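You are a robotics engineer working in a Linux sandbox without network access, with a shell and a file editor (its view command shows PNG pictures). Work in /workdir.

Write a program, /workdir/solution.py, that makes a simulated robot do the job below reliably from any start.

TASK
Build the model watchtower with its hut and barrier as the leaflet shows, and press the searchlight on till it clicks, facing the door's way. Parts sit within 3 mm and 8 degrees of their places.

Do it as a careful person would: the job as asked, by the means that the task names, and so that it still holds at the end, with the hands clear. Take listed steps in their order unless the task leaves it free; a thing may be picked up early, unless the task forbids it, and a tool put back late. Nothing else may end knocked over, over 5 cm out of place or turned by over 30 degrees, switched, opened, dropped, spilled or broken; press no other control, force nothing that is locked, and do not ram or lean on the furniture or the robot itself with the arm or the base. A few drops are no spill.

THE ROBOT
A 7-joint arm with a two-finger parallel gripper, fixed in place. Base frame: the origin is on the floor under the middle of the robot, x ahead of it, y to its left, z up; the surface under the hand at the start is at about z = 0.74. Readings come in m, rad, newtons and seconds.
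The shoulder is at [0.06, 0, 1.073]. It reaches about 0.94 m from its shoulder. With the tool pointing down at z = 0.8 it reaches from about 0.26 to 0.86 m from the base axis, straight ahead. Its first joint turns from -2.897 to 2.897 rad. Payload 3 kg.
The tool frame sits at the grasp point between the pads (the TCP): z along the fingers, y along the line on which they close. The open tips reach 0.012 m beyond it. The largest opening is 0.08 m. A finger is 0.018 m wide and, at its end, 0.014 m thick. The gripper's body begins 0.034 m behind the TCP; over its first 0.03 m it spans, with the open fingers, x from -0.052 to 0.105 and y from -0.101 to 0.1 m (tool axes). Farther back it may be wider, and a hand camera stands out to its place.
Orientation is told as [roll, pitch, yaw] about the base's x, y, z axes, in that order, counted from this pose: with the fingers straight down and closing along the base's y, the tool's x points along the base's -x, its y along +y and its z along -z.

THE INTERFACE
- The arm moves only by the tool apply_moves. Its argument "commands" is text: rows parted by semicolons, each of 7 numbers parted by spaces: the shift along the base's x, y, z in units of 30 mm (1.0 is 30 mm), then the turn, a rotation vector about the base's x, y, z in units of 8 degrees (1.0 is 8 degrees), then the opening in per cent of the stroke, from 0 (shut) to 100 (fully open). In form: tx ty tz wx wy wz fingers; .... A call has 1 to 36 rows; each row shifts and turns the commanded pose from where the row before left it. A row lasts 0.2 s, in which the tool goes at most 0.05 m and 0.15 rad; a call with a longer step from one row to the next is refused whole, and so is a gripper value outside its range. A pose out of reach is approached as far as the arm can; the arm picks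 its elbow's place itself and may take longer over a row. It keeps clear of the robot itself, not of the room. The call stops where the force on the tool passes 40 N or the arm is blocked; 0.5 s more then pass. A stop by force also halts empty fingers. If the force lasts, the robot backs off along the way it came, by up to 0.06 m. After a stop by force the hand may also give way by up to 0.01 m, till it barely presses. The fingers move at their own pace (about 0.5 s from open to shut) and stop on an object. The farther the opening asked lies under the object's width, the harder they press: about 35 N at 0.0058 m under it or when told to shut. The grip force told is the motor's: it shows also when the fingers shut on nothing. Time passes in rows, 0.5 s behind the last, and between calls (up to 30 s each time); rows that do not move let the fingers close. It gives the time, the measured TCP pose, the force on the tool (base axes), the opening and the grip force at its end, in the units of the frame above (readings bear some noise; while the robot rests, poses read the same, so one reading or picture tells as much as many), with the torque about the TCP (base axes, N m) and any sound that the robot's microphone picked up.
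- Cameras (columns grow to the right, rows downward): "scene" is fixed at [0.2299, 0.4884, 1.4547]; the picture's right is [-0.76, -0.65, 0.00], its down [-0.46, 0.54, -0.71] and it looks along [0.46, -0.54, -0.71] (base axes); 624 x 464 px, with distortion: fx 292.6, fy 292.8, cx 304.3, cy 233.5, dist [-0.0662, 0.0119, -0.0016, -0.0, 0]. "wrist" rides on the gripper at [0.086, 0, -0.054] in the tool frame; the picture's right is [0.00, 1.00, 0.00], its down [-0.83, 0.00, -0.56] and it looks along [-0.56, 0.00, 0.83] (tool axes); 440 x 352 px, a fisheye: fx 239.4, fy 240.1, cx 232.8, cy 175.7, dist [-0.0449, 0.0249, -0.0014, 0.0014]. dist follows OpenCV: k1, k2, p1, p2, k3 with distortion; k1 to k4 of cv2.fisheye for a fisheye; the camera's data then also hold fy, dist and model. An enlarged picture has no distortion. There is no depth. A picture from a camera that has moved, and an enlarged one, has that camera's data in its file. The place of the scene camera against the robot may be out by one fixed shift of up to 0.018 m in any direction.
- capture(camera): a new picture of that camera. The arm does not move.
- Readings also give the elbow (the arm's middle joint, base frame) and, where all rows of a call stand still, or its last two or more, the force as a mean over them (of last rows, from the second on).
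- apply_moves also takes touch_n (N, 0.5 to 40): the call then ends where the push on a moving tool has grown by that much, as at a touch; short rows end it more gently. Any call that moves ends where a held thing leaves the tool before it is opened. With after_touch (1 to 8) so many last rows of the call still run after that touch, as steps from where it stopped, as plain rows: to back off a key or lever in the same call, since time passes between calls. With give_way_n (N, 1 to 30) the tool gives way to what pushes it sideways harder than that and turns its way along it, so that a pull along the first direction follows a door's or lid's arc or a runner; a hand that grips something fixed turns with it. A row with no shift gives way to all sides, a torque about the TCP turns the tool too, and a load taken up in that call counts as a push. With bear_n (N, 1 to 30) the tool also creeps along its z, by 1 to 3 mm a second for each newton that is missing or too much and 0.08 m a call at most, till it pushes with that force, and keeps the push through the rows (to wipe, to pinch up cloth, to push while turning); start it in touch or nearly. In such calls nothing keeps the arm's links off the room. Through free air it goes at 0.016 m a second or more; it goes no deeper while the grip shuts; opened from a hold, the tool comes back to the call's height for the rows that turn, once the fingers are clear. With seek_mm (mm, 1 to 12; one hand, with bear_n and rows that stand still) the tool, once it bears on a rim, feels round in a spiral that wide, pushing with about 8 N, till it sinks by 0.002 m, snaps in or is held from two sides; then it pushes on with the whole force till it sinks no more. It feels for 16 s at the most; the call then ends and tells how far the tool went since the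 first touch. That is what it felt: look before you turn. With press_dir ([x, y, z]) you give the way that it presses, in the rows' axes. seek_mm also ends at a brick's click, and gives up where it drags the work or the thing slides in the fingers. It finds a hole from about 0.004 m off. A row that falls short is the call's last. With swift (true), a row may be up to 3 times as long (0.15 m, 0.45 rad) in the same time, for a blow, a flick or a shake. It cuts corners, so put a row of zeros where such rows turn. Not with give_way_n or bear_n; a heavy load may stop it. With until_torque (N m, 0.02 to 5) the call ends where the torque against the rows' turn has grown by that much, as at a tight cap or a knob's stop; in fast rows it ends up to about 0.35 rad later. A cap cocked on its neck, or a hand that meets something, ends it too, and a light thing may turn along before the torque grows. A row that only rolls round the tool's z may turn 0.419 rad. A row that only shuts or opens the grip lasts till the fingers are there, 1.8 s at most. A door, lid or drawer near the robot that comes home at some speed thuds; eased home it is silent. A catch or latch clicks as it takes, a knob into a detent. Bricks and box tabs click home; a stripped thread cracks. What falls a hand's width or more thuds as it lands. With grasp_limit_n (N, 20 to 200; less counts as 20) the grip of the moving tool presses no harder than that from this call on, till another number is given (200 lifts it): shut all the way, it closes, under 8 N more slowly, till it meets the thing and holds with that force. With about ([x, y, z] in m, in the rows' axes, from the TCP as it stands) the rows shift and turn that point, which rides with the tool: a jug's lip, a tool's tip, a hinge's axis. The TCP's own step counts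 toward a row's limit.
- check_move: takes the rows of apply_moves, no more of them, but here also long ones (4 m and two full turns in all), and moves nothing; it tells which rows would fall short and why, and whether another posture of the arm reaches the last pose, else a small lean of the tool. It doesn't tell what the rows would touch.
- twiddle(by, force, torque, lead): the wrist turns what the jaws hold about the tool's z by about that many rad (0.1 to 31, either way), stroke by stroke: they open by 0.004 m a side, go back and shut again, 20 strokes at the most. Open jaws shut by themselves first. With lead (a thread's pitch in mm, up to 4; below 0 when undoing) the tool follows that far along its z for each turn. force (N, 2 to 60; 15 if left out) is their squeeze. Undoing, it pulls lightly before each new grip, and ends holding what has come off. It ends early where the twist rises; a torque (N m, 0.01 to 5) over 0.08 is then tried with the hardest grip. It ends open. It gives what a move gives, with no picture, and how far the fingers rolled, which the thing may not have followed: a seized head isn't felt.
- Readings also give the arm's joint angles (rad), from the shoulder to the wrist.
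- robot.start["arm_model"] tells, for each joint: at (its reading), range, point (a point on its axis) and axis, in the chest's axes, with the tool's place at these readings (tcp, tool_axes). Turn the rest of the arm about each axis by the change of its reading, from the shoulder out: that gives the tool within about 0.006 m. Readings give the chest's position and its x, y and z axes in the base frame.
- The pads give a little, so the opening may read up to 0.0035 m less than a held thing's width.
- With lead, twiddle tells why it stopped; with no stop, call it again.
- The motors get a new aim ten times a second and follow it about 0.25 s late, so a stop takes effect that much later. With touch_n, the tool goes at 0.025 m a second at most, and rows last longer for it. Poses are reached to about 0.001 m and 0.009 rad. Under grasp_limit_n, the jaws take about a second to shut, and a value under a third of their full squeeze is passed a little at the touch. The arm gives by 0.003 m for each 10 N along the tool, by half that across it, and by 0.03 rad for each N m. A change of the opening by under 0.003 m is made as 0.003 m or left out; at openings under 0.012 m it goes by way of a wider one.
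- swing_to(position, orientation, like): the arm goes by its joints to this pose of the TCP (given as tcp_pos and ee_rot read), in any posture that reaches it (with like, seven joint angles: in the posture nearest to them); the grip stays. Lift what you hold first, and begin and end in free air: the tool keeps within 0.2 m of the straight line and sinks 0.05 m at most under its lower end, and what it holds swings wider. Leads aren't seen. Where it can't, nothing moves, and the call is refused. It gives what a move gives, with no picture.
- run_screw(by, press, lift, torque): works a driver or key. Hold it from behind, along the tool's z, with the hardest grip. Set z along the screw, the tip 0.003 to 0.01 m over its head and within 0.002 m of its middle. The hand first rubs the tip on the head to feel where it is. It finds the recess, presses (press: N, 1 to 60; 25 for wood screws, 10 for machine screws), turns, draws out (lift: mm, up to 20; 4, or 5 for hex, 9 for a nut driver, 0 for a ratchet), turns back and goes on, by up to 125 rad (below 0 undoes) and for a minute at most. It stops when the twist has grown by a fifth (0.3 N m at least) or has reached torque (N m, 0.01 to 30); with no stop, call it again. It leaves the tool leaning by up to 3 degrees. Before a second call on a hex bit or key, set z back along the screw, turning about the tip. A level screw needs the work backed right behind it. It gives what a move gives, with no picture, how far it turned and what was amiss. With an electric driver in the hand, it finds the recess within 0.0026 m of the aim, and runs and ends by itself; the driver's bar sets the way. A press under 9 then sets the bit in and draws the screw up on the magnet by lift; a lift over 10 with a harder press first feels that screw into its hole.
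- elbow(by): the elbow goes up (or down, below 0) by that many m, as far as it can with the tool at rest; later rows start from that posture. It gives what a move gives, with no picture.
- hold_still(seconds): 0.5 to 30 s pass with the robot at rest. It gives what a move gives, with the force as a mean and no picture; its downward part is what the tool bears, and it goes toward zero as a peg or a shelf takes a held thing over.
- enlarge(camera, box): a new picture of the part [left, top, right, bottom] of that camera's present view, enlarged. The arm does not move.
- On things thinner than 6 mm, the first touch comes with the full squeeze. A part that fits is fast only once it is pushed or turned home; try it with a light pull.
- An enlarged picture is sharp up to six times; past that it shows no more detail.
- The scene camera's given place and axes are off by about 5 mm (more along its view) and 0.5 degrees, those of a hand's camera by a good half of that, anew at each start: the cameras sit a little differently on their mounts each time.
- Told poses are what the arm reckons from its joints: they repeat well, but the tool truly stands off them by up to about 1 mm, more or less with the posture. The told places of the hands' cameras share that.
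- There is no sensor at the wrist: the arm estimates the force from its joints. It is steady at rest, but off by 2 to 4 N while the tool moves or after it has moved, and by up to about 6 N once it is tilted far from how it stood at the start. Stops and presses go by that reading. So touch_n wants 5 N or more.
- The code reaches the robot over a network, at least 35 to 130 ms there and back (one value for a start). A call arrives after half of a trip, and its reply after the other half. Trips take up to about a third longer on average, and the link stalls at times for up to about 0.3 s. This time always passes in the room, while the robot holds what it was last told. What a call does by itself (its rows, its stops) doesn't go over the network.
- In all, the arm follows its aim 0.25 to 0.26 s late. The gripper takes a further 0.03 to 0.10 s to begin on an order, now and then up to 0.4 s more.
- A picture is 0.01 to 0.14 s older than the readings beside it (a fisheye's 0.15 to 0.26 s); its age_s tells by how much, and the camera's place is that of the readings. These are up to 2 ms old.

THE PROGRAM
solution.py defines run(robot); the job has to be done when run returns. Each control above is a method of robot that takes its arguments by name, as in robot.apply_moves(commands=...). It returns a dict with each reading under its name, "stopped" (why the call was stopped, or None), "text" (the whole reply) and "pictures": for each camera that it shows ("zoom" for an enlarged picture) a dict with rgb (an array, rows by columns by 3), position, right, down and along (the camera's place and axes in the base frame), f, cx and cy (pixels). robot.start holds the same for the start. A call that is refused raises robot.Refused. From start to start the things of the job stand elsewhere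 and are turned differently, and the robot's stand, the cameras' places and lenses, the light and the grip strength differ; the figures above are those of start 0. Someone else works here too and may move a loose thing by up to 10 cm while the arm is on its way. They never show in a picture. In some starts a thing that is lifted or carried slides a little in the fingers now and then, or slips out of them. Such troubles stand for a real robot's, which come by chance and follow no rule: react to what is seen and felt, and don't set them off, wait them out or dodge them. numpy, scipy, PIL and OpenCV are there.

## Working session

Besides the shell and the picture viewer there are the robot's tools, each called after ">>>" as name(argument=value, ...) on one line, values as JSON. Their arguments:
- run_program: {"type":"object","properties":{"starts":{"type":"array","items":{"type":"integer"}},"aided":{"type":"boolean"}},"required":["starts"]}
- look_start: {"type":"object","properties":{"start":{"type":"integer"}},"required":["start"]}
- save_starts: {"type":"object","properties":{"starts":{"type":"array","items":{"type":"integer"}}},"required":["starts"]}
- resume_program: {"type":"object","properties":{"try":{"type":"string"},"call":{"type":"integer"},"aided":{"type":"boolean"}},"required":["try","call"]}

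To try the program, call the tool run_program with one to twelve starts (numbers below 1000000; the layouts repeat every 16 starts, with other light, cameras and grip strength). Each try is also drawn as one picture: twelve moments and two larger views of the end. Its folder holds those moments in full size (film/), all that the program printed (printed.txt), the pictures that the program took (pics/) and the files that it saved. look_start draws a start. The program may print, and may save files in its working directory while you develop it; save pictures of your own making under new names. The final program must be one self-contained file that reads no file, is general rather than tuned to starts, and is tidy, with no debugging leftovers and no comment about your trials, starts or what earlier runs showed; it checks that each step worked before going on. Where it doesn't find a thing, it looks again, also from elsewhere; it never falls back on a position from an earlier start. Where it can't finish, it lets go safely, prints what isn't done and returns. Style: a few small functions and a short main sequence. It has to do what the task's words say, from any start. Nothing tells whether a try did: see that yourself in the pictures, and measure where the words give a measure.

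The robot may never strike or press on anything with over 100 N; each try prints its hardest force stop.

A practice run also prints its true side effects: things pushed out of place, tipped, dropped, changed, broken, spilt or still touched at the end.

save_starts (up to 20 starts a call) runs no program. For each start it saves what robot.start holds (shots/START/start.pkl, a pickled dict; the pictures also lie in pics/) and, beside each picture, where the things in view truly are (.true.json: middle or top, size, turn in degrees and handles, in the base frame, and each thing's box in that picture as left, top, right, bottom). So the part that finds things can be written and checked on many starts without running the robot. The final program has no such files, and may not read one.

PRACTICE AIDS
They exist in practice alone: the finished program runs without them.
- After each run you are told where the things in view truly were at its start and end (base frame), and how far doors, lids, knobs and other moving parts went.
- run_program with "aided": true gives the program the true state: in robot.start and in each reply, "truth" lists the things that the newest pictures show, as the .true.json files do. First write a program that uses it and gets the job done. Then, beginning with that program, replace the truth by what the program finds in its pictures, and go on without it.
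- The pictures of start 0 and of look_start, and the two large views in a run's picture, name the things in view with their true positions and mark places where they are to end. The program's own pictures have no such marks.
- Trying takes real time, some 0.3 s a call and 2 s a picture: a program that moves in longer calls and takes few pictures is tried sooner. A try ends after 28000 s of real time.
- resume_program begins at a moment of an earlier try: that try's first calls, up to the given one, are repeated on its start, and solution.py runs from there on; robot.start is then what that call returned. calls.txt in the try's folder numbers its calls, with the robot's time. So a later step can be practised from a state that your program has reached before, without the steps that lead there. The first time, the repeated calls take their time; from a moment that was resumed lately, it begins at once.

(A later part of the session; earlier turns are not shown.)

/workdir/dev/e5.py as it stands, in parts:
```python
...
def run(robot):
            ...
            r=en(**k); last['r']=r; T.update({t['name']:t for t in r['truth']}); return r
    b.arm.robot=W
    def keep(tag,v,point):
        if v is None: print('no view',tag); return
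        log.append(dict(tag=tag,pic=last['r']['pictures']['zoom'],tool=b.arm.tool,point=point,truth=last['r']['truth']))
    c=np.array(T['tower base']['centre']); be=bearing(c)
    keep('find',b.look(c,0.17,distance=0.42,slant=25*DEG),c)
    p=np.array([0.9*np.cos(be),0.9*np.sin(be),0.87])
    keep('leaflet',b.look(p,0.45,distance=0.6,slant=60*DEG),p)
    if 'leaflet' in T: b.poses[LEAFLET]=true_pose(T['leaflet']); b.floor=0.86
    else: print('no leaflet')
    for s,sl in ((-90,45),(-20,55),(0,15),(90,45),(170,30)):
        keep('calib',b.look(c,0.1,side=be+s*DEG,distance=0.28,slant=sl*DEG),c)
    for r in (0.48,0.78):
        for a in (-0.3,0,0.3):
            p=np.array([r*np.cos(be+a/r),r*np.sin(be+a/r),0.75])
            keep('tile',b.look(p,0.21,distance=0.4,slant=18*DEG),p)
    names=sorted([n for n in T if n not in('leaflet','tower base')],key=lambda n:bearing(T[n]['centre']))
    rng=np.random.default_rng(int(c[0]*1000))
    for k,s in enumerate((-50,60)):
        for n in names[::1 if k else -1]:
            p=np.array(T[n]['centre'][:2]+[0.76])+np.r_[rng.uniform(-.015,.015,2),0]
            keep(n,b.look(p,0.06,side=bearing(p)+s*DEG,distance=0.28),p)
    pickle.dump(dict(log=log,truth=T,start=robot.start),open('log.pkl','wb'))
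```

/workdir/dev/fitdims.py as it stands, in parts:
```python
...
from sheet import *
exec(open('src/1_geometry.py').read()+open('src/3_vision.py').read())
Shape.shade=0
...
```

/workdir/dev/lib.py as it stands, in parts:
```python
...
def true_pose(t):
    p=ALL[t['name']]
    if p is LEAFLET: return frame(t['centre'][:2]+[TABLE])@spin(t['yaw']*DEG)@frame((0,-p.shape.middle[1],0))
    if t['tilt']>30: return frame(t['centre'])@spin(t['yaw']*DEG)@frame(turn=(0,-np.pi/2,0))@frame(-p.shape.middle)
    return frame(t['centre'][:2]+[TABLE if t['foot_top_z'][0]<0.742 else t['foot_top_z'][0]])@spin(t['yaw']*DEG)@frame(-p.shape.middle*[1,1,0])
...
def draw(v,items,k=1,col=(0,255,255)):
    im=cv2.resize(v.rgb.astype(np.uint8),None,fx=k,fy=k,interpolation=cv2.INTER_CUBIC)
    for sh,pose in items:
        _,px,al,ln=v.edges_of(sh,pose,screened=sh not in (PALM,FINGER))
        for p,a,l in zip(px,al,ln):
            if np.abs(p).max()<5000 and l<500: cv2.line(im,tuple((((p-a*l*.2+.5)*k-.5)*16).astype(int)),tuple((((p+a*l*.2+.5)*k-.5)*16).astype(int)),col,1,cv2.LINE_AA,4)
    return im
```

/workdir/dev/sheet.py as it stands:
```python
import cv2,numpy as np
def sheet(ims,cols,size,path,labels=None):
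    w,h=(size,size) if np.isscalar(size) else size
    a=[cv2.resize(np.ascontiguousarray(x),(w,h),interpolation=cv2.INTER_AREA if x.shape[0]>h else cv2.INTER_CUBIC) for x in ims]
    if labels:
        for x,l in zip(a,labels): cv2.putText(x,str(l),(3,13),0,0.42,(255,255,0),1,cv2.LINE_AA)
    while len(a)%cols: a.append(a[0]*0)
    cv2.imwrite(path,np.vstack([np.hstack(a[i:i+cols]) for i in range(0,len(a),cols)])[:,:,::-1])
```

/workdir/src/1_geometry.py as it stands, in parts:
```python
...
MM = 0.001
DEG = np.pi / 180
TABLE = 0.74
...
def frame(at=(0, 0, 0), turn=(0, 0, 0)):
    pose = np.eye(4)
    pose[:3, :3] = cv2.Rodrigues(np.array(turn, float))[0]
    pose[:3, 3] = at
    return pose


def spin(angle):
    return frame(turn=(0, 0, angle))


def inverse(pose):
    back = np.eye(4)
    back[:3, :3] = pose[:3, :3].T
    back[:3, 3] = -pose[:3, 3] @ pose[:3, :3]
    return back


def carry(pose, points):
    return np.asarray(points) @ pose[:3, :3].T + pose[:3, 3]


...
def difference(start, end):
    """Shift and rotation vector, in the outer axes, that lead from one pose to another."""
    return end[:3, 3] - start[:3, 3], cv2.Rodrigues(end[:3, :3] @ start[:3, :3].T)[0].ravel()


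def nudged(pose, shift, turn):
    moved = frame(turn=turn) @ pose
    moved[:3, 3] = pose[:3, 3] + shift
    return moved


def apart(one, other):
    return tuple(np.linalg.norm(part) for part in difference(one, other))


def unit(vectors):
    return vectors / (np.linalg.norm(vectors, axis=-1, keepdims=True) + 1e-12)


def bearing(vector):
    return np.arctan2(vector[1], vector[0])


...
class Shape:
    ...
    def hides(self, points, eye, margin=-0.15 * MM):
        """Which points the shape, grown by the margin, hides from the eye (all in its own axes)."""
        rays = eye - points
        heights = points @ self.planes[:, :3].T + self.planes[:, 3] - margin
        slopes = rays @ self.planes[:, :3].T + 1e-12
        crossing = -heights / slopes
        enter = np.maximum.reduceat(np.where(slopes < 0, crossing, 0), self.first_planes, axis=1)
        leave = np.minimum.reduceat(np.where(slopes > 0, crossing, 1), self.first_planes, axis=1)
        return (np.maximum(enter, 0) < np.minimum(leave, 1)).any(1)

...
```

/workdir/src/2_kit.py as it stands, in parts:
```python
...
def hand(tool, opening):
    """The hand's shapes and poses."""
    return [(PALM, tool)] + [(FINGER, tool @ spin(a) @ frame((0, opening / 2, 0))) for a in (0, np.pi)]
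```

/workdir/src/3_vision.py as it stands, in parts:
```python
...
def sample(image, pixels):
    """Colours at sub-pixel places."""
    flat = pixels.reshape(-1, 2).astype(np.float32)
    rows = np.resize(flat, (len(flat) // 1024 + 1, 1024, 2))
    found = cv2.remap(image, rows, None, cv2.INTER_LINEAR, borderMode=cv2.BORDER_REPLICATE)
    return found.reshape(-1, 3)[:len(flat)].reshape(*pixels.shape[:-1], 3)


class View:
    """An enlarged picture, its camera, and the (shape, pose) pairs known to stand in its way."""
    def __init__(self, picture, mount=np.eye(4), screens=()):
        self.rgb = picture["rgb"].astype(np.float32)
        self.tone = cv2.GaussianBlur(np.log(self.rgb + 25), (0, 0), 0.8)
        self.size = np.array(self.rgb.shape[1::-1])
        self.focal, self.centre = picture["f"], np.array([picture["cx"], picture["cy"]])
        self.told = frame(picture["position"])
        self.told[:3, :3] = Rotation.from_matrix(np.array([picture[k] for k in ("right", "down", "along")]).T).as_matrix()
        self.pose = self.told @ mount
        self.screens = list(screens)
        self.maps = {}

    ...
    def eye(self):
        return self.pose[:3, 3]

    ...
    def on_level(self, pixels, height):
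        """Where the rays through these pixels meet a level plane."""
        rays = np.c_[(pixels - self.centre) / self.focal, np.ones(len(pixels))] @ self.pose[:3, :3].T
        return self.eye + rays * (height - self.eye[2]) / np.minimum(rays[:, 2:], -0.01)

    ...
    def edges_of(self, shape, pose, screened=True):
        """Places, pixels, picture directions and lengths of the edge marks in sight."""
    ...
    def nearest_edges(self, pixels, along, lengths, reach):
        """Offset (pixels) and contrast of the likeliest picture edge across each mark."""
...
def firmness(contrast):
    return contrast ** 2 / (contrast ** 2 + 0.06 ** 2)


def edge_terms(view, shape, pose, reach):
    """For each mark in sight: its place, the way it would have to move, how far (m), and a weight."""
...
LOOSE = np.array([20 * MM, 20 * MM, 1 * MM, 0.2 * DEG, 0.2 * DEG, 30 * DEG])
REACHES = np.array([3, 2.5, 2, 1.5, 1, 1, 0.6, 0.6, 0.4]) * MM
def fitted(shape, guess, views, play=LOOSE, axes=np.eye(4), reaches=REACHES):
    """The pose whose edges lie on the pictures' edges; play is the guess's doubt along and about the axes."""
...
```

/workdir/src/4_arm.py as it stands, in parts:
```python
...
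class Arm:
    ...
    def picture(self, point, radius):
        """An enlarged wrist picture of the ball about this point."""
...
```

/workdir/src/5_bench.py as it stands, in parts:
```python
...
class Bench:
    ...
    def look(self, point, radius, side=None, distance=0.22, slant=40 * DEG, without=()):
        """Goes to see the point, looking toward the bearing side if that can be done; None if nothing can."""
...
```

```bash
cd /workdir; python3 -c "
import sys; sys.path.insert(0,'dev')
from lib import *
ims=[]
for s in (17,20):
    D=pickle.load(open(f'runs/007_start{s}/log.pkl','rb')); ims+=[e['pic']['rgb'] for e in D['log'][:14]]
    print([t['name'] for t in D['log'][1]['truth']])
sheet(ims,7,220,'tmp/a.png')"
```

```text
['tower base', 'door storey', 'slit storey', 'window storey', 'tower ledge', 'lookout cabin', 'railed roof', 'door stair', 'sentry hut', 'pointed roof', 'striped barrier', 'searchlight']
['tower base', 'door storey', 'slit storey', 'window storey', 'tower ledge', 'lookout cabin', 'railed roof', 'door stair', 'sentry hut', 'pointed roof', 'striped barrier', 'searchlight']
```

View /workdir/tmp/a.png

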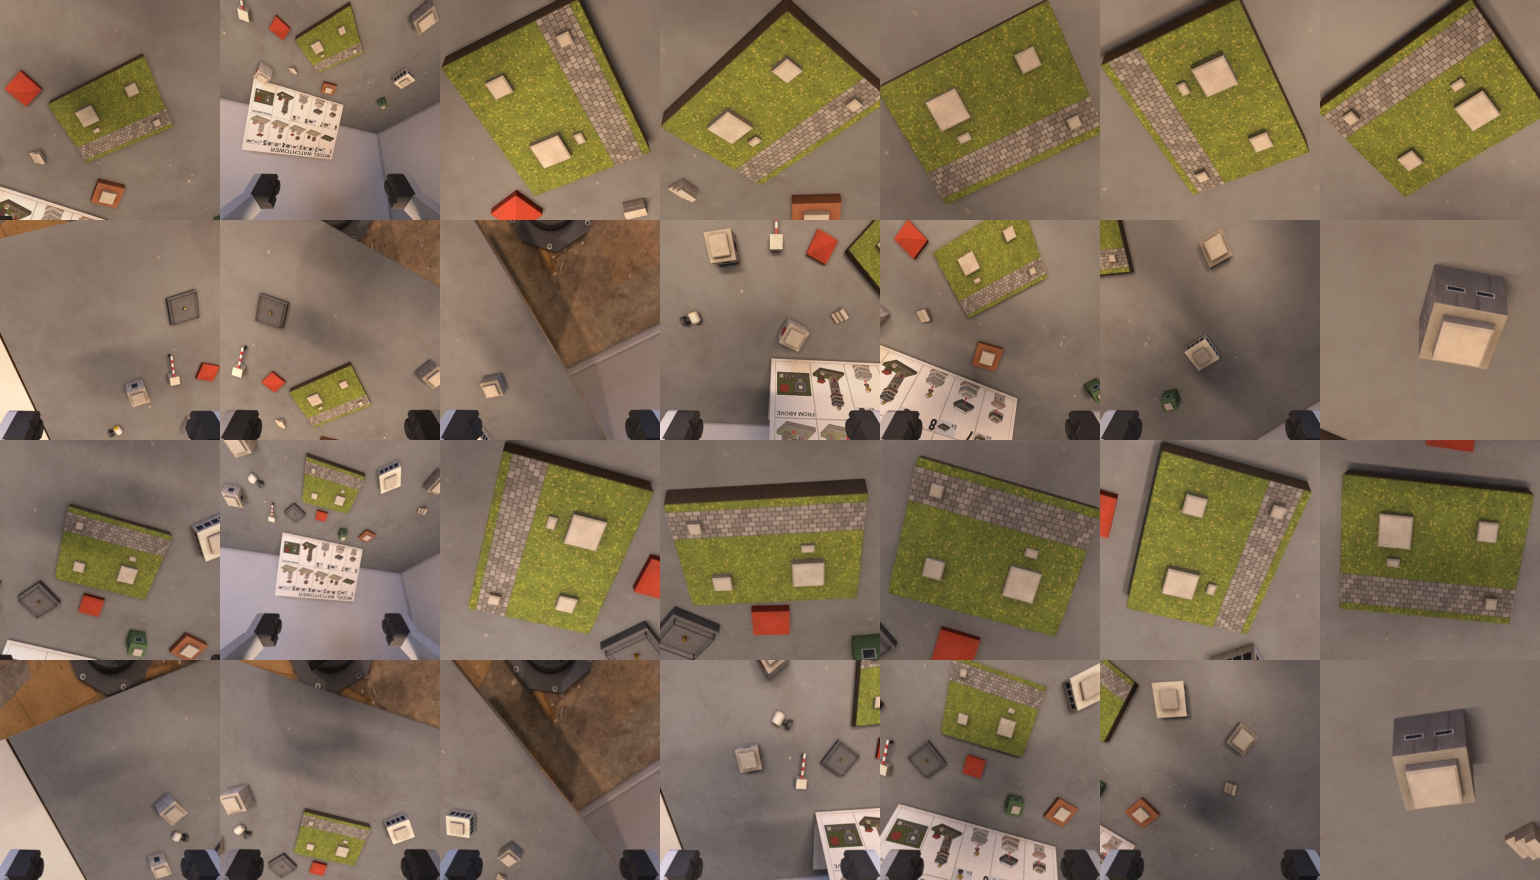

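```bash
cd /workdir; cat >> src/3_vision.py <<'EOF'


def mount_error(shape, pose, views):
    """The wrist camera's offset from its told place, from views of one thing on the table."""
    start, mount = pose, np.eye(4)
    stiffness = np.diag(np.r_[LOOSE * [1, 1, 0.5, 0.5, 0.5, 1], [3 * MM] * 3, [0.4 * DEG] * 3] ** -2.0)
    seen = [fitted(shape, pose, [view], np.array([5 * MM] * 3 + [0.5 * DEG] * 2 + [3 * DEG]), reaches=np.r_[6 * MM, 5 * MM, 4 * MM, REACHES])
            for view in views]
    sightings = [(view, inverse(view.pose) @ found, edge_terms(view, shape, found, REACHES[-1])) for view, found in zip(views, seen)]
    for _ in range(4):
        normal = stiffness.copy()
        pull = stiffness @ np.concatenate(difference(pose, start) + difference(mount, np.eye(4)))
        for (view, local, (points, ways, gaps, weights)), found in zip(sightings, seen):
            camera = view.told @ mount
            anew = camera @ local @ inverse(found)
            model, ways = carry(pose @ inverse(found), points), ways @ anew[:3, :3].T
            gaps = gaps + np.sum((carry(anew, points) - model) * ways, axis=1)
            levers = np.c_[ways, np.cross(model - pose[:3, 3], ways),
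                           -ways @ view.told[:3, :3], -np.cross(model - camera[:3, 3], ways) @ view.told[:3, :3]]
            weighted = levers.T * weights / (1.5 * MM) ** 2
            normal, pull = normal + weighted @ levers, pull + weighted @ gaps
        step = np.linalg.solve(normal, pull)
        pose, mount = nudged(pose, step[:3], step[3:6]), nudged(mount, step[6:9], step[9:])
    return mount


# ---------------------------------------------------------------- recognising

def edge_maps(view, shrink):
    """For eight directions, how clearly an edge of that direction lies near each pixel of the shrunk picture."""
    if shrink not in view.maps:
        small = cv2.resize(view.tone, None, fx=shrink, fy=shrink, interpolation=cv2.INTER_AREA)
        right, down = (cv2.Sobel(small, -1, *order) / 4 for order in ((1, 0), (0, 1)))
        slopes = [np.linalg.norm(down * np.cos(a) - right * np.sin(a), axis=2) for a in np.arange(8) * np.pi / 8]
        maps = [cv2.dilate(firmness(np.maximum(slopes[i] - 1.5 * slopes[i - 4], 0)), np.ones((2, 2))) for i in range(8)]
        view.maps[shrink] = np.array([np.pad(m - 0.6 * cv2.GaussianBlur(m, (0, 0), 5), 1) for m in maps], np.float32)
    return view.maps[shrink]


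def searched(shape, stances, view, centre, radius, cell=2 * MM, keep=2):
    """The stances (poses about the origin), shifted level to within radius of centre, that best match the edges."""
    shrink = min(1, round(1.3 / (cell * view.scale(centre)), 2))
    maps = edge_maps(view, shrink)
    line = np.arange(-radius, radius + cell / 2, cell)
    shifts = np.array([(x, y, 0) for x in line for y in line if np.hypot(x, y) <= radius])
    steps, found = (shifts @ view.pose[:3, :3]).astype(np.float32).T[:, :, None], []
    for stance in stances:
        pose = frame((*centre[:2], 0)) @ stance
        points, _, along, lengths = view.edges_of(shape, pose, screened=False)
        chosen = np.searchsorted(np.cumsum(lengths), (np.arange(90) + 0.5) / 90 * lengths.sum())
        x, y, z = view.local(points[chosen]).astype(np.float32).T[:, None] + steps
        columns, rows = (np.clip(a / z * np.float32(view.focal * shrink) + np.float32((c + 0.5) * shrink + 1.5), 0, n - 1).astype(np.int32)
                         for a, c, n in zip((x, y), view.centre, maps.shape[:0:-1]))
        directions = (np.round(bearing(along[chosen].T) * 8 / np.pi) % 8).astype(np.int32)
        scores = maps.ravel()[(directions * maps.shape[1] + rows) * maps.shape[2] + columns].mean(1)
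        found.append((scores.max(), frame(shifts[scores.argmax()]) @ pose))
    best = []
    for _, pose in sorted(found, key=lambda f: -f[0]):
        if len(best) < keep and all(d > 5 * cell or a > 20 * DEG for d, a in (apart(pose, other) for other in best)):
            best.append(pose)
    return best


def edge_support(shape, pose, views, within=0.5 * MM):
    """The length (m) of the shape's edges that the pictures confirm, and the length in sight."""
    confirmed = total = 0
    for view in views:
        _, pixels, along, lengths = view.edges_of(shape, pose)
        if len(pixels):
            scale = view.scale(carry(pose, shape.middle))
            near = max(within * scale, 1.2)
            offsets, contrast = view.nearest_edges(pixels, along, lengths, 1.5 * near)
            confirmed += lengths @ (firmness(1.5 * contrast) * np.exp(-(offsets / near) ** 4)) / scale
            total += lengths.sum() / scale
    return confirmed, total


def tints(view, pixels):
    """Brightness, redness and yellowness at pixels, against the grey of the table."""
    red, green, blue = np.moveaxis(sample(view.tone, pixels) - view.grey, -1, 0)
    return np.stack([(red + green) / 2, red - green, green - blue], -1)


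def stances(part, step, lying=False):
    """The part resting on the table at the origin, turned all ways."""
    rests = part.rests if lying else [np.eye(4)]
    return [spin(angle) @ frame((*-carry(rest, part.shape.middle)[:2], TABLE)) @ rest for rest in rests
            for angle in np.arange(0, np.pi / 2 if part.square and abs(rest[2, 2]) > 0.99 else 2 * np.pi, step)]
EOF
python3 - <<'EOF'
s=open('/workdir/src/3_vision.py').read()
s=s.replace("        self.size = np.array(self.rgb.shape[1::-1])","        self.grey = np.median(self.tone[::4, ::4], axis=(0, 1))\n        self.size = np.array(self.rgb.shape[1::-1])")
open('/workdir/src/3_vision.py','w').write(s)
EOF
cat > dev/v3.py <<'EOF'
from lib import *
ims=[]
for f in sys.argv[1:]:
    D=pickle.load(open(f+'/log.pkl','rb')); L=D['log']; T=D['truth']
    mk=lambda e,m=np.eye(4):View(e['pic'],m,hand(e['tool'],0.08))
    e=L[0]; v=mk(e); t=time.time()
    C=searched(BASE.shape,stances(BASE,3*DEG),v,e['point']+[.02,.02,0],0.06,4*MM,4)
    C=[fitted(BASE.shape,c,[v],reaches=np.r_[5*MM,4*MM,REACHES]) for c in C]
    print(time.time()-t,[(np.round(np.array(apart(c,true_pose(T['tower base'])))/[MM,DEG],1),np.round(edge_support(BASE.shape,c,[v]),2)) for c in C])
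    base=C[0]; ims.append(draw(v,[(BASE.shape,base)]))
    e=L[1]; v=mk(e); t=time.time(); be=bearing(e['point'])
    S=[spin(be-np.pi/2+a)@frame((0,-.07,TABLE)) for a in np.arange(-50,51,2)*DEG]
    C=searched(LEAFLET.shape,S,v,e['point'],0.25,8*MM,3)
    C=[fitted(LEAFLET.shape,c,[v],reaches=REACHES*5) for c in C]
    print(time.time()-t,[(c[:2,3].round(3),round(bearing(c[:,0])/DEG,1),np.round(edge_support(LEAFLET.shape,c,[v],3*MM),2)) for c in C])
    ims.append(draw(v,[(LEAFLET.shape,C[0])]))
    V=[mk(e) for e in L if e['tag']=='calib']
    m=mount_error(BASE.shape,base,V); print('mount',difference(np.eye(4),m)[0].round(4),(difference(np.eye(4),m)[1]/DEG).round(2))
    V=[mk(e,m) for e in L if e['tag']=='calib']; base=fitted(BASE.shape,base,V); print(base[:3,3].round(4),T['tower base']['centre'])
    print([ (difference(base,fitted(BASE.shape,base,[v]))[0]/MM).round(1) for v in V])
sheet(ims,4,400,'tmp/a.png')
EOF
python3 dev/v3.py runs/007_start17 runs/007_start20
```

```text
0.39892005920410156 [(array([6.8, 0.6]), array([2.42, 2.77])), (array([ 13.4, 179.5]), array([1.53, 2.83])), (array([29.3, 90.5]), array([1.17, 2.96])), (array([32.4, 89.5]), array([1.07, 2.68]))]
0.3308095932006836 [(array([ 0.759, -0.411]), np.float64(-134.7), array([1.33, 1.48])), (array([ 0.757, -0.461]), np.float64(-121.0), array([0.68, 1.47])), (array([ 0.742, -0.362]), np.float64(-149.2), array([0.64, 1.85]))]
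mount [-0.0009 -0.0013 -0.0026] [-0.14 -0.18 -0.04]
[ 0.5944 -0.2185  0.7428] [0.6, -0.221, 0.755]
[array([0., 0., 0.]), array([0., 0., 0.]), array([0., 0., 0.]), array([0., 0., 0.]), array([0., 0., 0.])]
0.3643803596496582 [(array([2.1, 0.7]), array([2.07, 2.83])), (array([  5.9, 179.7]), array([1.57, 2.77])), (array([30.2, 90.1]), array([1.29, 2.96])), (array([17.4, 18. ]), array([0.97, 3.05]))]
0.3334627151489258 [(array([0.459, 0.791]), np.float64(-46.3), array([1.07, 1.43])), (array([0.508, 0.792]), np.float64(-31.6), array([0.62, 1.44])), (array([0.448, 0.9  ]), np.float64(-62.2), array([0.71, 1.7 ]))]
mount [-0.0014 -0.      0.0008] [-0.17  0.11  0.31]
[0.3074 0.5682 0.7397] [0.308, 0.567, 0.755]
[array([-0.5,  0.9,  0.7]), array([-0.1, -0.9,  0.7]), array([-0.1, -0.3,  0.9]), array([-0.2,  0. , -0.8]), array([-0.3,  0.3,  0. ])]
```

View /workdir/tmp/a.png

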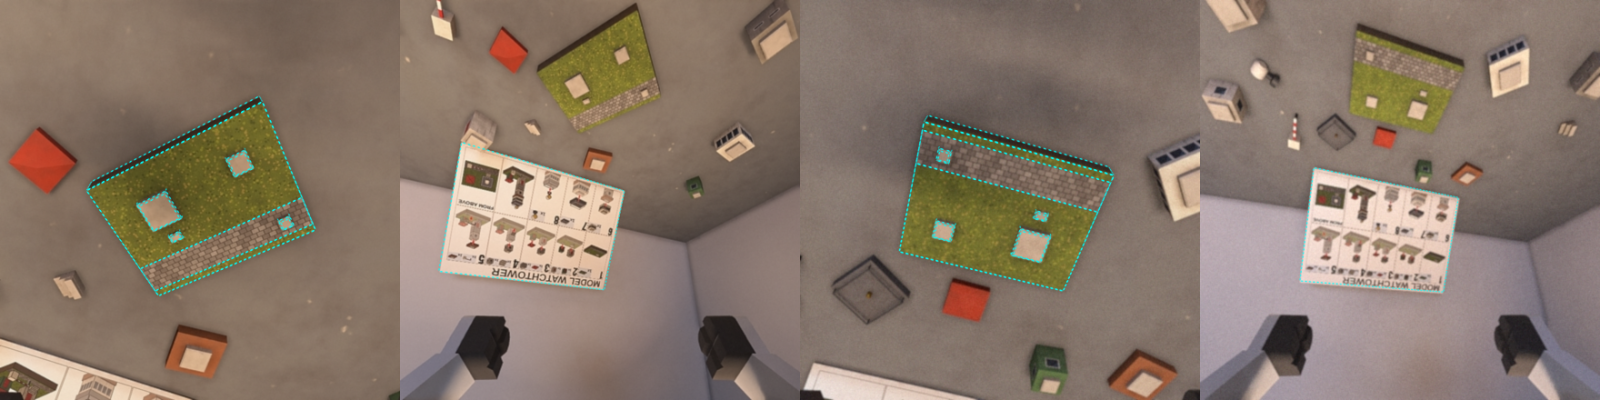

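```bash
cd /workdir; python3 - <<'EOF'
s=open('src/1_geometry.py').read()
s=s.replace("        rays = eye - points\n","        rays = eye - points - 0.015 * unit(eye - points)\n")
open('src/1_geometry.py','w').write(s)
s=open('dev/e5.py').read()
a=s.index("    keep('leaflet'"); b=s.index("    for s,sl in")
s=s[:a]+'''    v=b.look(p,0.45,distance=0.6,slant=60*DEG); keep('leaflet',v,p)
    S=[spin(be-np.pi/2+a)@frame((0,-.07,TABLE)) for a in np.arange(-50,51,2)*DEG]
    C=[fitted(LEAFLET.shape,q,[v],reaches=REACHES*5) for q in searched(LEAFLET.shape,S,v,p,0.25,8*MM,3)]
    q=max(C,key=lambda q:np.divide(*edge_support(LEAFLET.shape,q,[v],3*MM)))
    print(carry(q,LEAFLET.shape.middle).round(3),round(bearing(q[:,0])/DEG,1),np.divide(*edge_support(LEAFLET.shape,q,[v],3*MM)).round(2))
    b.poses[LEAFLET]=q; b.floor=0.86
'''+s[b:]
s=s.replace("truth=T,start","leaflet=q,truth=T,start")
open('dev/e5.py','w').write(s)
EOF
cp dev/e5.py solution.py
```

```text
(no output)
```

>>> run_program(starts=[19,22,23,28,29,31], aided=true)

```text
start 19: the program ran to its end; ended at 126 s after 71 calls; force stops 0; side effects: none; picture: runs/008_start19/film.png
truly, at the start (base frame, m): tower base middle [0.652, 0.12, 0.755], turned -92.0 degrees; door storey middle [0.727, -0.03, 0.77], turned -70.0 degrees; slit storey middle [0.645, 0.487, 0.763], turned -103.0 degrees; window storey middle [0.777, 0.083, 0.766], turned 44.0 degrees; tower ledge middle [0.613, 0.269, 0.751], turned -36.0 degrees; lookout cabin middle [0.484, 0.136, 0.762], turned -71.0 degrees; railed roof middle [0.613, -0.032, 0.752], turned -26.0 degrees; door stair middle [0.798, 0.192, 0.749], turned 71.0 degrees; sentry hut middle [0.779, 0.283, 0.764], turned -66.0 degrees; pointed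 roof middle [0.755, -0.134, 0.751], turned -11.0 degrees; striped barrier middle [0.552, -0.186, 0.752], turned 26.0 degrees; searchlight middle [0.573, -0.109, 0.75], turned 45.0 degrees
truly, at the end (base frame, m): tower base middle [0.652, 0.12, 0.755], turned -92.0 degrees; door storey middle [0.727, -0.03, 0.77], turned -70.0 degrees; slit storey middle [0.645, 0.487, 0.763], turned -103.0 degrees; window storey middle [0.777, 0.083, 0.766], turned 44.0 degrees; tower ledge middle [0.613, 0.269, 0.751], turned -36.0 degrees; lookout cabin middle [0.484, 0.136, 0.762], turned -71.0 degrees; railed roof middle [0.613, -0.032, 0.752], turned -26.0 degrees; door stair middle [0.798, 0.192, 0.749], turned 71.0 degrees; sentry hut middle [0.779, 0.283, 0.764], turned -66.0 degrees; pointed roof middle [0.755, -0.134, 0.751], turned -11.0 degrees; striped barrier middle [0.552, -0.186, 0.752], turned 26.0 degrees; searchlight middle [0.573, -0.109, 0.75], turned 45.0 degrees; leaflet middle [0.929, 0.15, 0.873], turned -90.0 degrees
[0.91  0.15  0.872] -90.1 0.73

start 22: the program ran to its end; ended at 120 s after 71 calls; force stops 0; side effects: none; picture: runs/008_start22/film.png
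truly, at the start (base frame, m): tower base middle [0.532, 0.447, 0.755], turned 105.0 degrees; door storey middle [0.65, 0.035, 0.77], turned 173.0 degrees; slit storey middle [0.676, 0.47, 0.763], turned 56.0 degrees; window storey middle [0.659, -0.054, 0.766], turned 13.0 degrees; tower ledge middle [0.74, 0.281, 0.751], turned -62.0 degrees; lookout cabin middle [0.648, 0.635, 0.762], turned 143.0 degrees; railed roof middle [0.788, 0.055, 0.752], turned 137.0 degrees; door stair middle [0.723, 0.569, 0.749], turned -100.0 degrees; sentry hut middle [0.523, 0.591, 0.764], turned 82.0 degrees; pointed roof middle [0.709, 0.372, 0.751], turned -121.0 degrees; striped barrier middle [0.62, 0.268, 0.752], turned 146.0 degrees; searchlight middle [0.458, 0.191, 0.75], turned 177.0 degrees
truly, at the end (base frame, m): tower base middle [0.532, 0.447, 0.755], turned 105.0 degrees; door storey middle [0.65, 0.035, 0.77], turned 173.0 degrees; slit storey middle [0.676, 0.47, 0.763], turned 56.0 degrees; window storey middle [0.659, -0.054, 0.766], turned 13.0 degrees; tower ledge middle [0.74, 0.281, 0.751], turned -62.0 degrees; lookout cabin middle [0.648, 0.635, 0.762], turned 143.0 degrees; railed roof middle [0.788, 0.055, 0.752], turned 137.0 degrees; door stair middle [0.723, 0.569, 0.749], turned -100.0 degrees; sentry hut middle [0.523, 0.591, 0.764], turned 82.0 degrees; pointed roof middle [0.709, 0.372, 0.751], turned -121.0 degrees; striped barrier middle [0.62, 0.268, 0.752], turned 146.0 degrees; searchlight middle [0.458, 0.191, 0.75], turned 177.0 degrees; leaflet middle [0.929, 0.35, 0.873], turned -90.0 degrees
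[0.91 0.53 0.87] -87.6 0.57

start 23: the program ran to its end; ended at 129 s after 71 calls; force stops 0; side effects: none; picture: runs/008_start23/film.png
truly, at the start (base frame, m): tower base middle [0.516, 0.029, 0.755], turned -44.0 degrees; door storey middle [0.84, -0.1, 0.77], turned 132.0 degrees; slit storey middle [0.779, 0.286, 0.763], turned 112.0 degrees; window storey middle [0.731, 0.116, 0.766], turned -4.0 degrees; tower ledge middle [0.505, 0.243, 0.751], turned 135.0 degrees; lookout cabin middle [0.647, 0.196, 0.762], turned -151.0 degrees; railed roof middle [0.485, -0.147, 0.752], turned 68.0 degrees; door stair middle [0.623, 0.366, 0.749], turned -171.0 degrees; sentry hut middle [0.754, 0.191, 0.764], turned -127.0 degrees; pointed roof middle [0.716, -0.032, 0.751], turned 132.0 degrees; striped barrier middle [0.699, -0.249, 0.752], turned -125.0 degrees; searchlight middle [0.744, 0.049, 0.75], turned -101.0 degrees
truly, at the end (base frame, m): tower base middle [0.516, 0.029, 0.755], turned -44.0 degrees; door storey middle [0.84, -0.1, 0.77], turned 132.0 degrees; slit storey middle [0.779, 0.286, 0.763], turned 112.0 degrees; window storey middle [0.731, 0.116, 0.766], turned -4.0 degrees; tower ledge middle [0.505, 0.243, 0.751], turned 135.0 degrees; lookout cabin middle [0.647, 0.196, 0.762], turned -151.0 degrees; railed roof middle [0.485, -0.147, 0.752], turned 68.0 degrees; door stair middle [0.623, 0.366, 0.749], turned -171.0 degrees; sentry hut middle [0.754, 0.191, 0.764], turned -127.0 degrees; pointed roof middle [0.716, -0.032, 0.751], turned 132.0 degrees; striped barrier middle [0.699, -0.249, 0.752], turned -125.0 degrees; searchlight middle [0.744, 0.049, 0.75], turned -101.0 degrees; leaflet middle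 [0.929, 0.158, 0.873], turned -91.0 degrees
[0.904 0.158 0.872] -90.8 0.92

start 28: the program ran to its end; ended at 125 s after 69 calls; force stops 0; side effects: none; picture: runs/008_start28/film.png
truly, at the start (base frame, m): tower base middle [0.522, 0.255, 0.755], turned -64.0 degrees; door storey middle [0.418, -0.065, 0.77], turned -52.0 degrees; slit storey middle [0.708, 0.475, 0.763], turned -140.0 degrees; window storey middle [0.761, 0.014, 0.766], turned -140.0 degrees; tower ledge middle [0.506, 0.437, 0.751], turned -59.0 degrees; lookout cabin middle [0.685, 0.287, 0.762], turned -79.0 degrees; railed roof middle [0.661, -0.191, 0.752], turned 33.0 degrees; door stair middle [0.653, 0.146, 0.749], turned -41.0 degrees; sentry hut middle [0.754, 0.294, 0.764], turned 167.0 degrees; pointed roof middle [0.568, 0.1, 0.751], turned -71.0 degrees; striped barrier middle [0.819, -0.169, 0.752], turned -88.0 degrees; searchlight middle [0.528, -0.087, 0.75], turned 20.0 degrees
truly, at the end (base frame, m): tower base middle [0.522, 0.255, 0.755], turned -64.0 degrees; door storey middle [0.418, -0.065, 0.77], turned -52.0 degrees; slit storey middle [0.708, 0.475, 0.763], turned -140.0 degrees; tower ledge middle [0.506, 0.437, 0.751], turned -59.0 degrees; lookout cabin middle [0.685, 0.287, 0.762], turned -79.0 degrees; railed roof middle [0.661, -0.191, 0.752], turned 33.0 degrees; door stair middle [0.653, 0.146, 0.749], turned -41.0 degrees; sentry hut middle [0.754, 0.294, 0.764], turned 167.0 degrees; pointed roof middle [0.568, 0.1, 0.751], turned -71.0 degrees; striped barrier middle [0.819, -0.169, 0.752], turned -88.0 degrees; searchlight middle [0.528, -0.087, 0.75], turned 20.0 degrees
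[0.897 0.169 0.872] -87.4 0.98
no view tower ledge

start 29: the program ran to its end; ended at 126 s after 71 calls; force stops 0; side effects: none; picture: runs/008_start29/film.png
truly, at the start (base frame, m): tower base middle [0.397, 0.583, 0.755], turned -50.0 degrees; door storey middle [0.305, 0.722, 0.77], turned -27.0 degrees; slit storey middle [0.22, 0.569, 0.763], turned 84.0 degrees; window storey middle [0.541, 0.41, 0.766], turned -42.0 degrees; tower ledge middle [0.551, 0.533, 0.751], turned 58.0 degrees; lookout cabin middle [0.224, 0.796, 0.762], turned 124.0 degrees; railed roof middle [0.428, 0.74, 0.752], turned -108.0 degrees; door stair middle [0.16, 0.653, 0.749], turned -82.0 degrees; sentry hut middle [0.375, 0.432, 0.764], turned -78.0 degrees; pointed roof middle [0.482, 0.675, 0.751], turned 13.0 degrees; striped barrier middle [0.344, 0.345, 0.752], turned 158.0 degrees; searchlight middle [0.588, 0.467, 0.75], turned -175.0 degrees
truly, at the end (base frame, m): tower base middle [0.397, 0.583, 0.755], turned -50.0 degrees; door storey middle [0.305, 0.722, 0.77], turned -27.0 degrees; slit storey middle [0.22, 0.569, 0.763], turned 84.0 degrees; window storey middle [0.541, 0.41, 0.766], turned -42.0 degrees; tower ledge middle [0.551, 0.533, 0.751], turned 58.0 degrees; lookout cabin middle [0.224, 0.796, 0.762], turned 124.0 degrees; railed roof middle [0.428, 0.74, 0.752], turned -108.0 degrees; door stair middle [0.16, 0.653, 0.749], turned -82.0 degrees; sentry hut middle [0.375, 0.432, 0.764], turned -78.0 degrees; pointed roof middle [0.482, 0.675, 0.751], turned 13.0 degrees; striped barrier middle [0.344, 0.345, 0.752], turned 158.0 degrees; searchlight middle [0.588, 0.467, 0.75], turned -175.0 degrees; leaflet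 middle [0.586, 0.798, 0.873], turned -45.0 degrees
[0.569 0.774 0.874] -44.9 0.91

start 31: the program ran to its end; ended at 136 s after 71 calls; force stops 0; side effects: none; picture: runs/008_start31/film.png
truly, at the start (base frame, m): tower base middle [0.707, 0.252, 0.755], turned -103.0 degrees; door storey middle [0.826, 0.021, 0.77], turned 124.0 degrees; slit storey middle [0.708, 0.512, 0.763], turned 42.0 degrees; window storey middle [0.412, 0.25, 0.766], turned -105.0 degrees; tower ledge middle [0.692, 0.415, 0.751], turned 57.0 degrees; lookout cabin middle [0.537, 0.405, 0.762], turned -130.0 degrees; railed roof middle [0.61, -0.083, 0.752], turned 102.0 degrees; door stair middle [0.697, 0.597, 0.749], turned -154.0 degrees; sentry hut middle [0.479, 0.523, 0.764], turned 115.0 degrees; pointed roof middle [0.492, 0.113, 0.751], turned 178.0 degrees; striped barrier middle [0.562, 0.309, 0.752], turned -157.0 degrees; searchlight middle [0.652, 0.018, 0.75], turned 121.0 degrees
truly, at the end (base frame, m): tower base middle [0.707, 0.252, 0.755], turned -103.0 degrees; door storey middle [0.826, 0.021, 0.77], turned 124.0 degrees; slit storey middle [0.708, 0.512, 0.763], turned 42.0 degrees; window storey middle [0.412, 0.25, 0.766], turned -105.0 degrees; tower ledge middle [0.692, 0.415, 0.751], turned 57.0 degrees; lookout cabin middle [0.537, 0.405, 0.762], turned -130.0 degrees; door stair middle [0.697, 0.597, 0.749], turned -154.0 degrees; sentry hut middle [0.479, 0.523, 0.764], turned 115.0 degrees; striped barrier middle [0.562, 0.309, 0.752], turned -157.0 degrees; leaflet middle [0.922, 0.315, 0.873], turned -91.0 degrees
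[0.906 0.32  0.871] -90.8 0.79
```

```bash
cd /workdir; python3 -c "
import sys; sys.path.insert(0,'dev')
from lib import *
ims=[]
for s in (19,22,23,28,29,31):
    D=pickle.load(open(f'runs/008_start{s}/log.pkl','rb')); e=D['log'][1]; v=View(e['pic'],screens=hand(e['tool'],.08))
    ims.append(draw(v,[(LEAFLET.shape,D['leaflet'])]))
sheet(ims,3,400,'tmp/a.png')"
```

```text
(no output)
```

View /workdir/tmp/a.png

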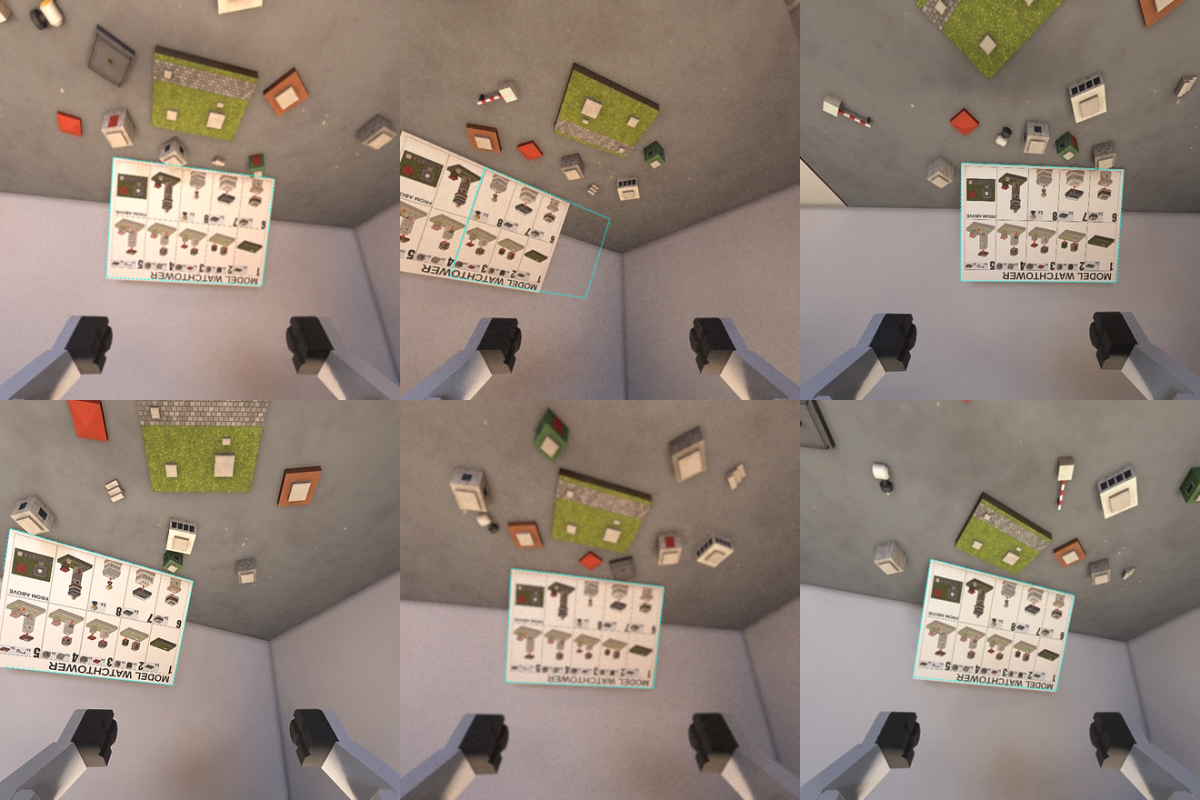

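```bash
cd /workdir; python3 -c "
import sys; sys.path.insert(0,'dev')
from lib import *
for d,s,k,px in (('008',19,1.1,[(355,228),(399,210)]),('008',22,1.1,[(222,253),(399,185)]),('008',28,1.1,[(270,240),(399,190)]),('008',29,1.1,[(342,228),(399,195)]),('008',31,1.1,[(330,238),(399,210)]),('007',17,1.1,[(286,241),(399,200)]),('007',20,1.1,[(328,241),(399,210)])):
    D=pickle.load(open(f'runs/{d}_start{s}/log.pkl','rb')); e=D['log'][1]; v=View(e['pic'])
    c=v.on_level(np.array(px)*k,0.74)[:,:2]; u=unit(c[1]-c[0]); n=np.array([u[1],-u[0]])
    P=np.array([t['centre'][:2] for t in D['truth'].values() if t['name']!='leaflet'])
    print(s,c.round(2).tolist(),'side gap',np.abs((P-c[0])@n).min().round(2),'back gap',np.abs((P-c[0])@u).min().round(2),'origin',np.abs(c[0]@n).round(2),np.abs(c[0]@u).round(2))
"
```

```text
19 [[1.05, 0.8], [0.91, 0.85]] side gap 0.43 back gap 0.01 origin 1.09 0.75
22 [[1.03, 1.0], [0.34, 1.02]] side gap 0.38 back gap 0.22 origin 1.03 1.01
28 [[1.02, 0.83], [0.59, 0.94]] side gap 0.42 back gap 0.03 origin 1.05 0.8
29 [[0.21, 1.29], [0.04, 1.15]] side gap 0.38 back gap 0.2 origin 0.84 1.01
31 [[1.02, 0.94], [0.77, 0.99]] side gap 0.4 back gap 0.03 origin 1.11 0.84
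17 [[1.34, -0.1], [1.14, 0.24]] side gap 0.32 back gap 0.0 origin 1.11 0.75
20 [[0.14, 1.4], [-0.08, 1.24]] side gap 0.43 back gap 0.18 origin 1.06 0.93
```

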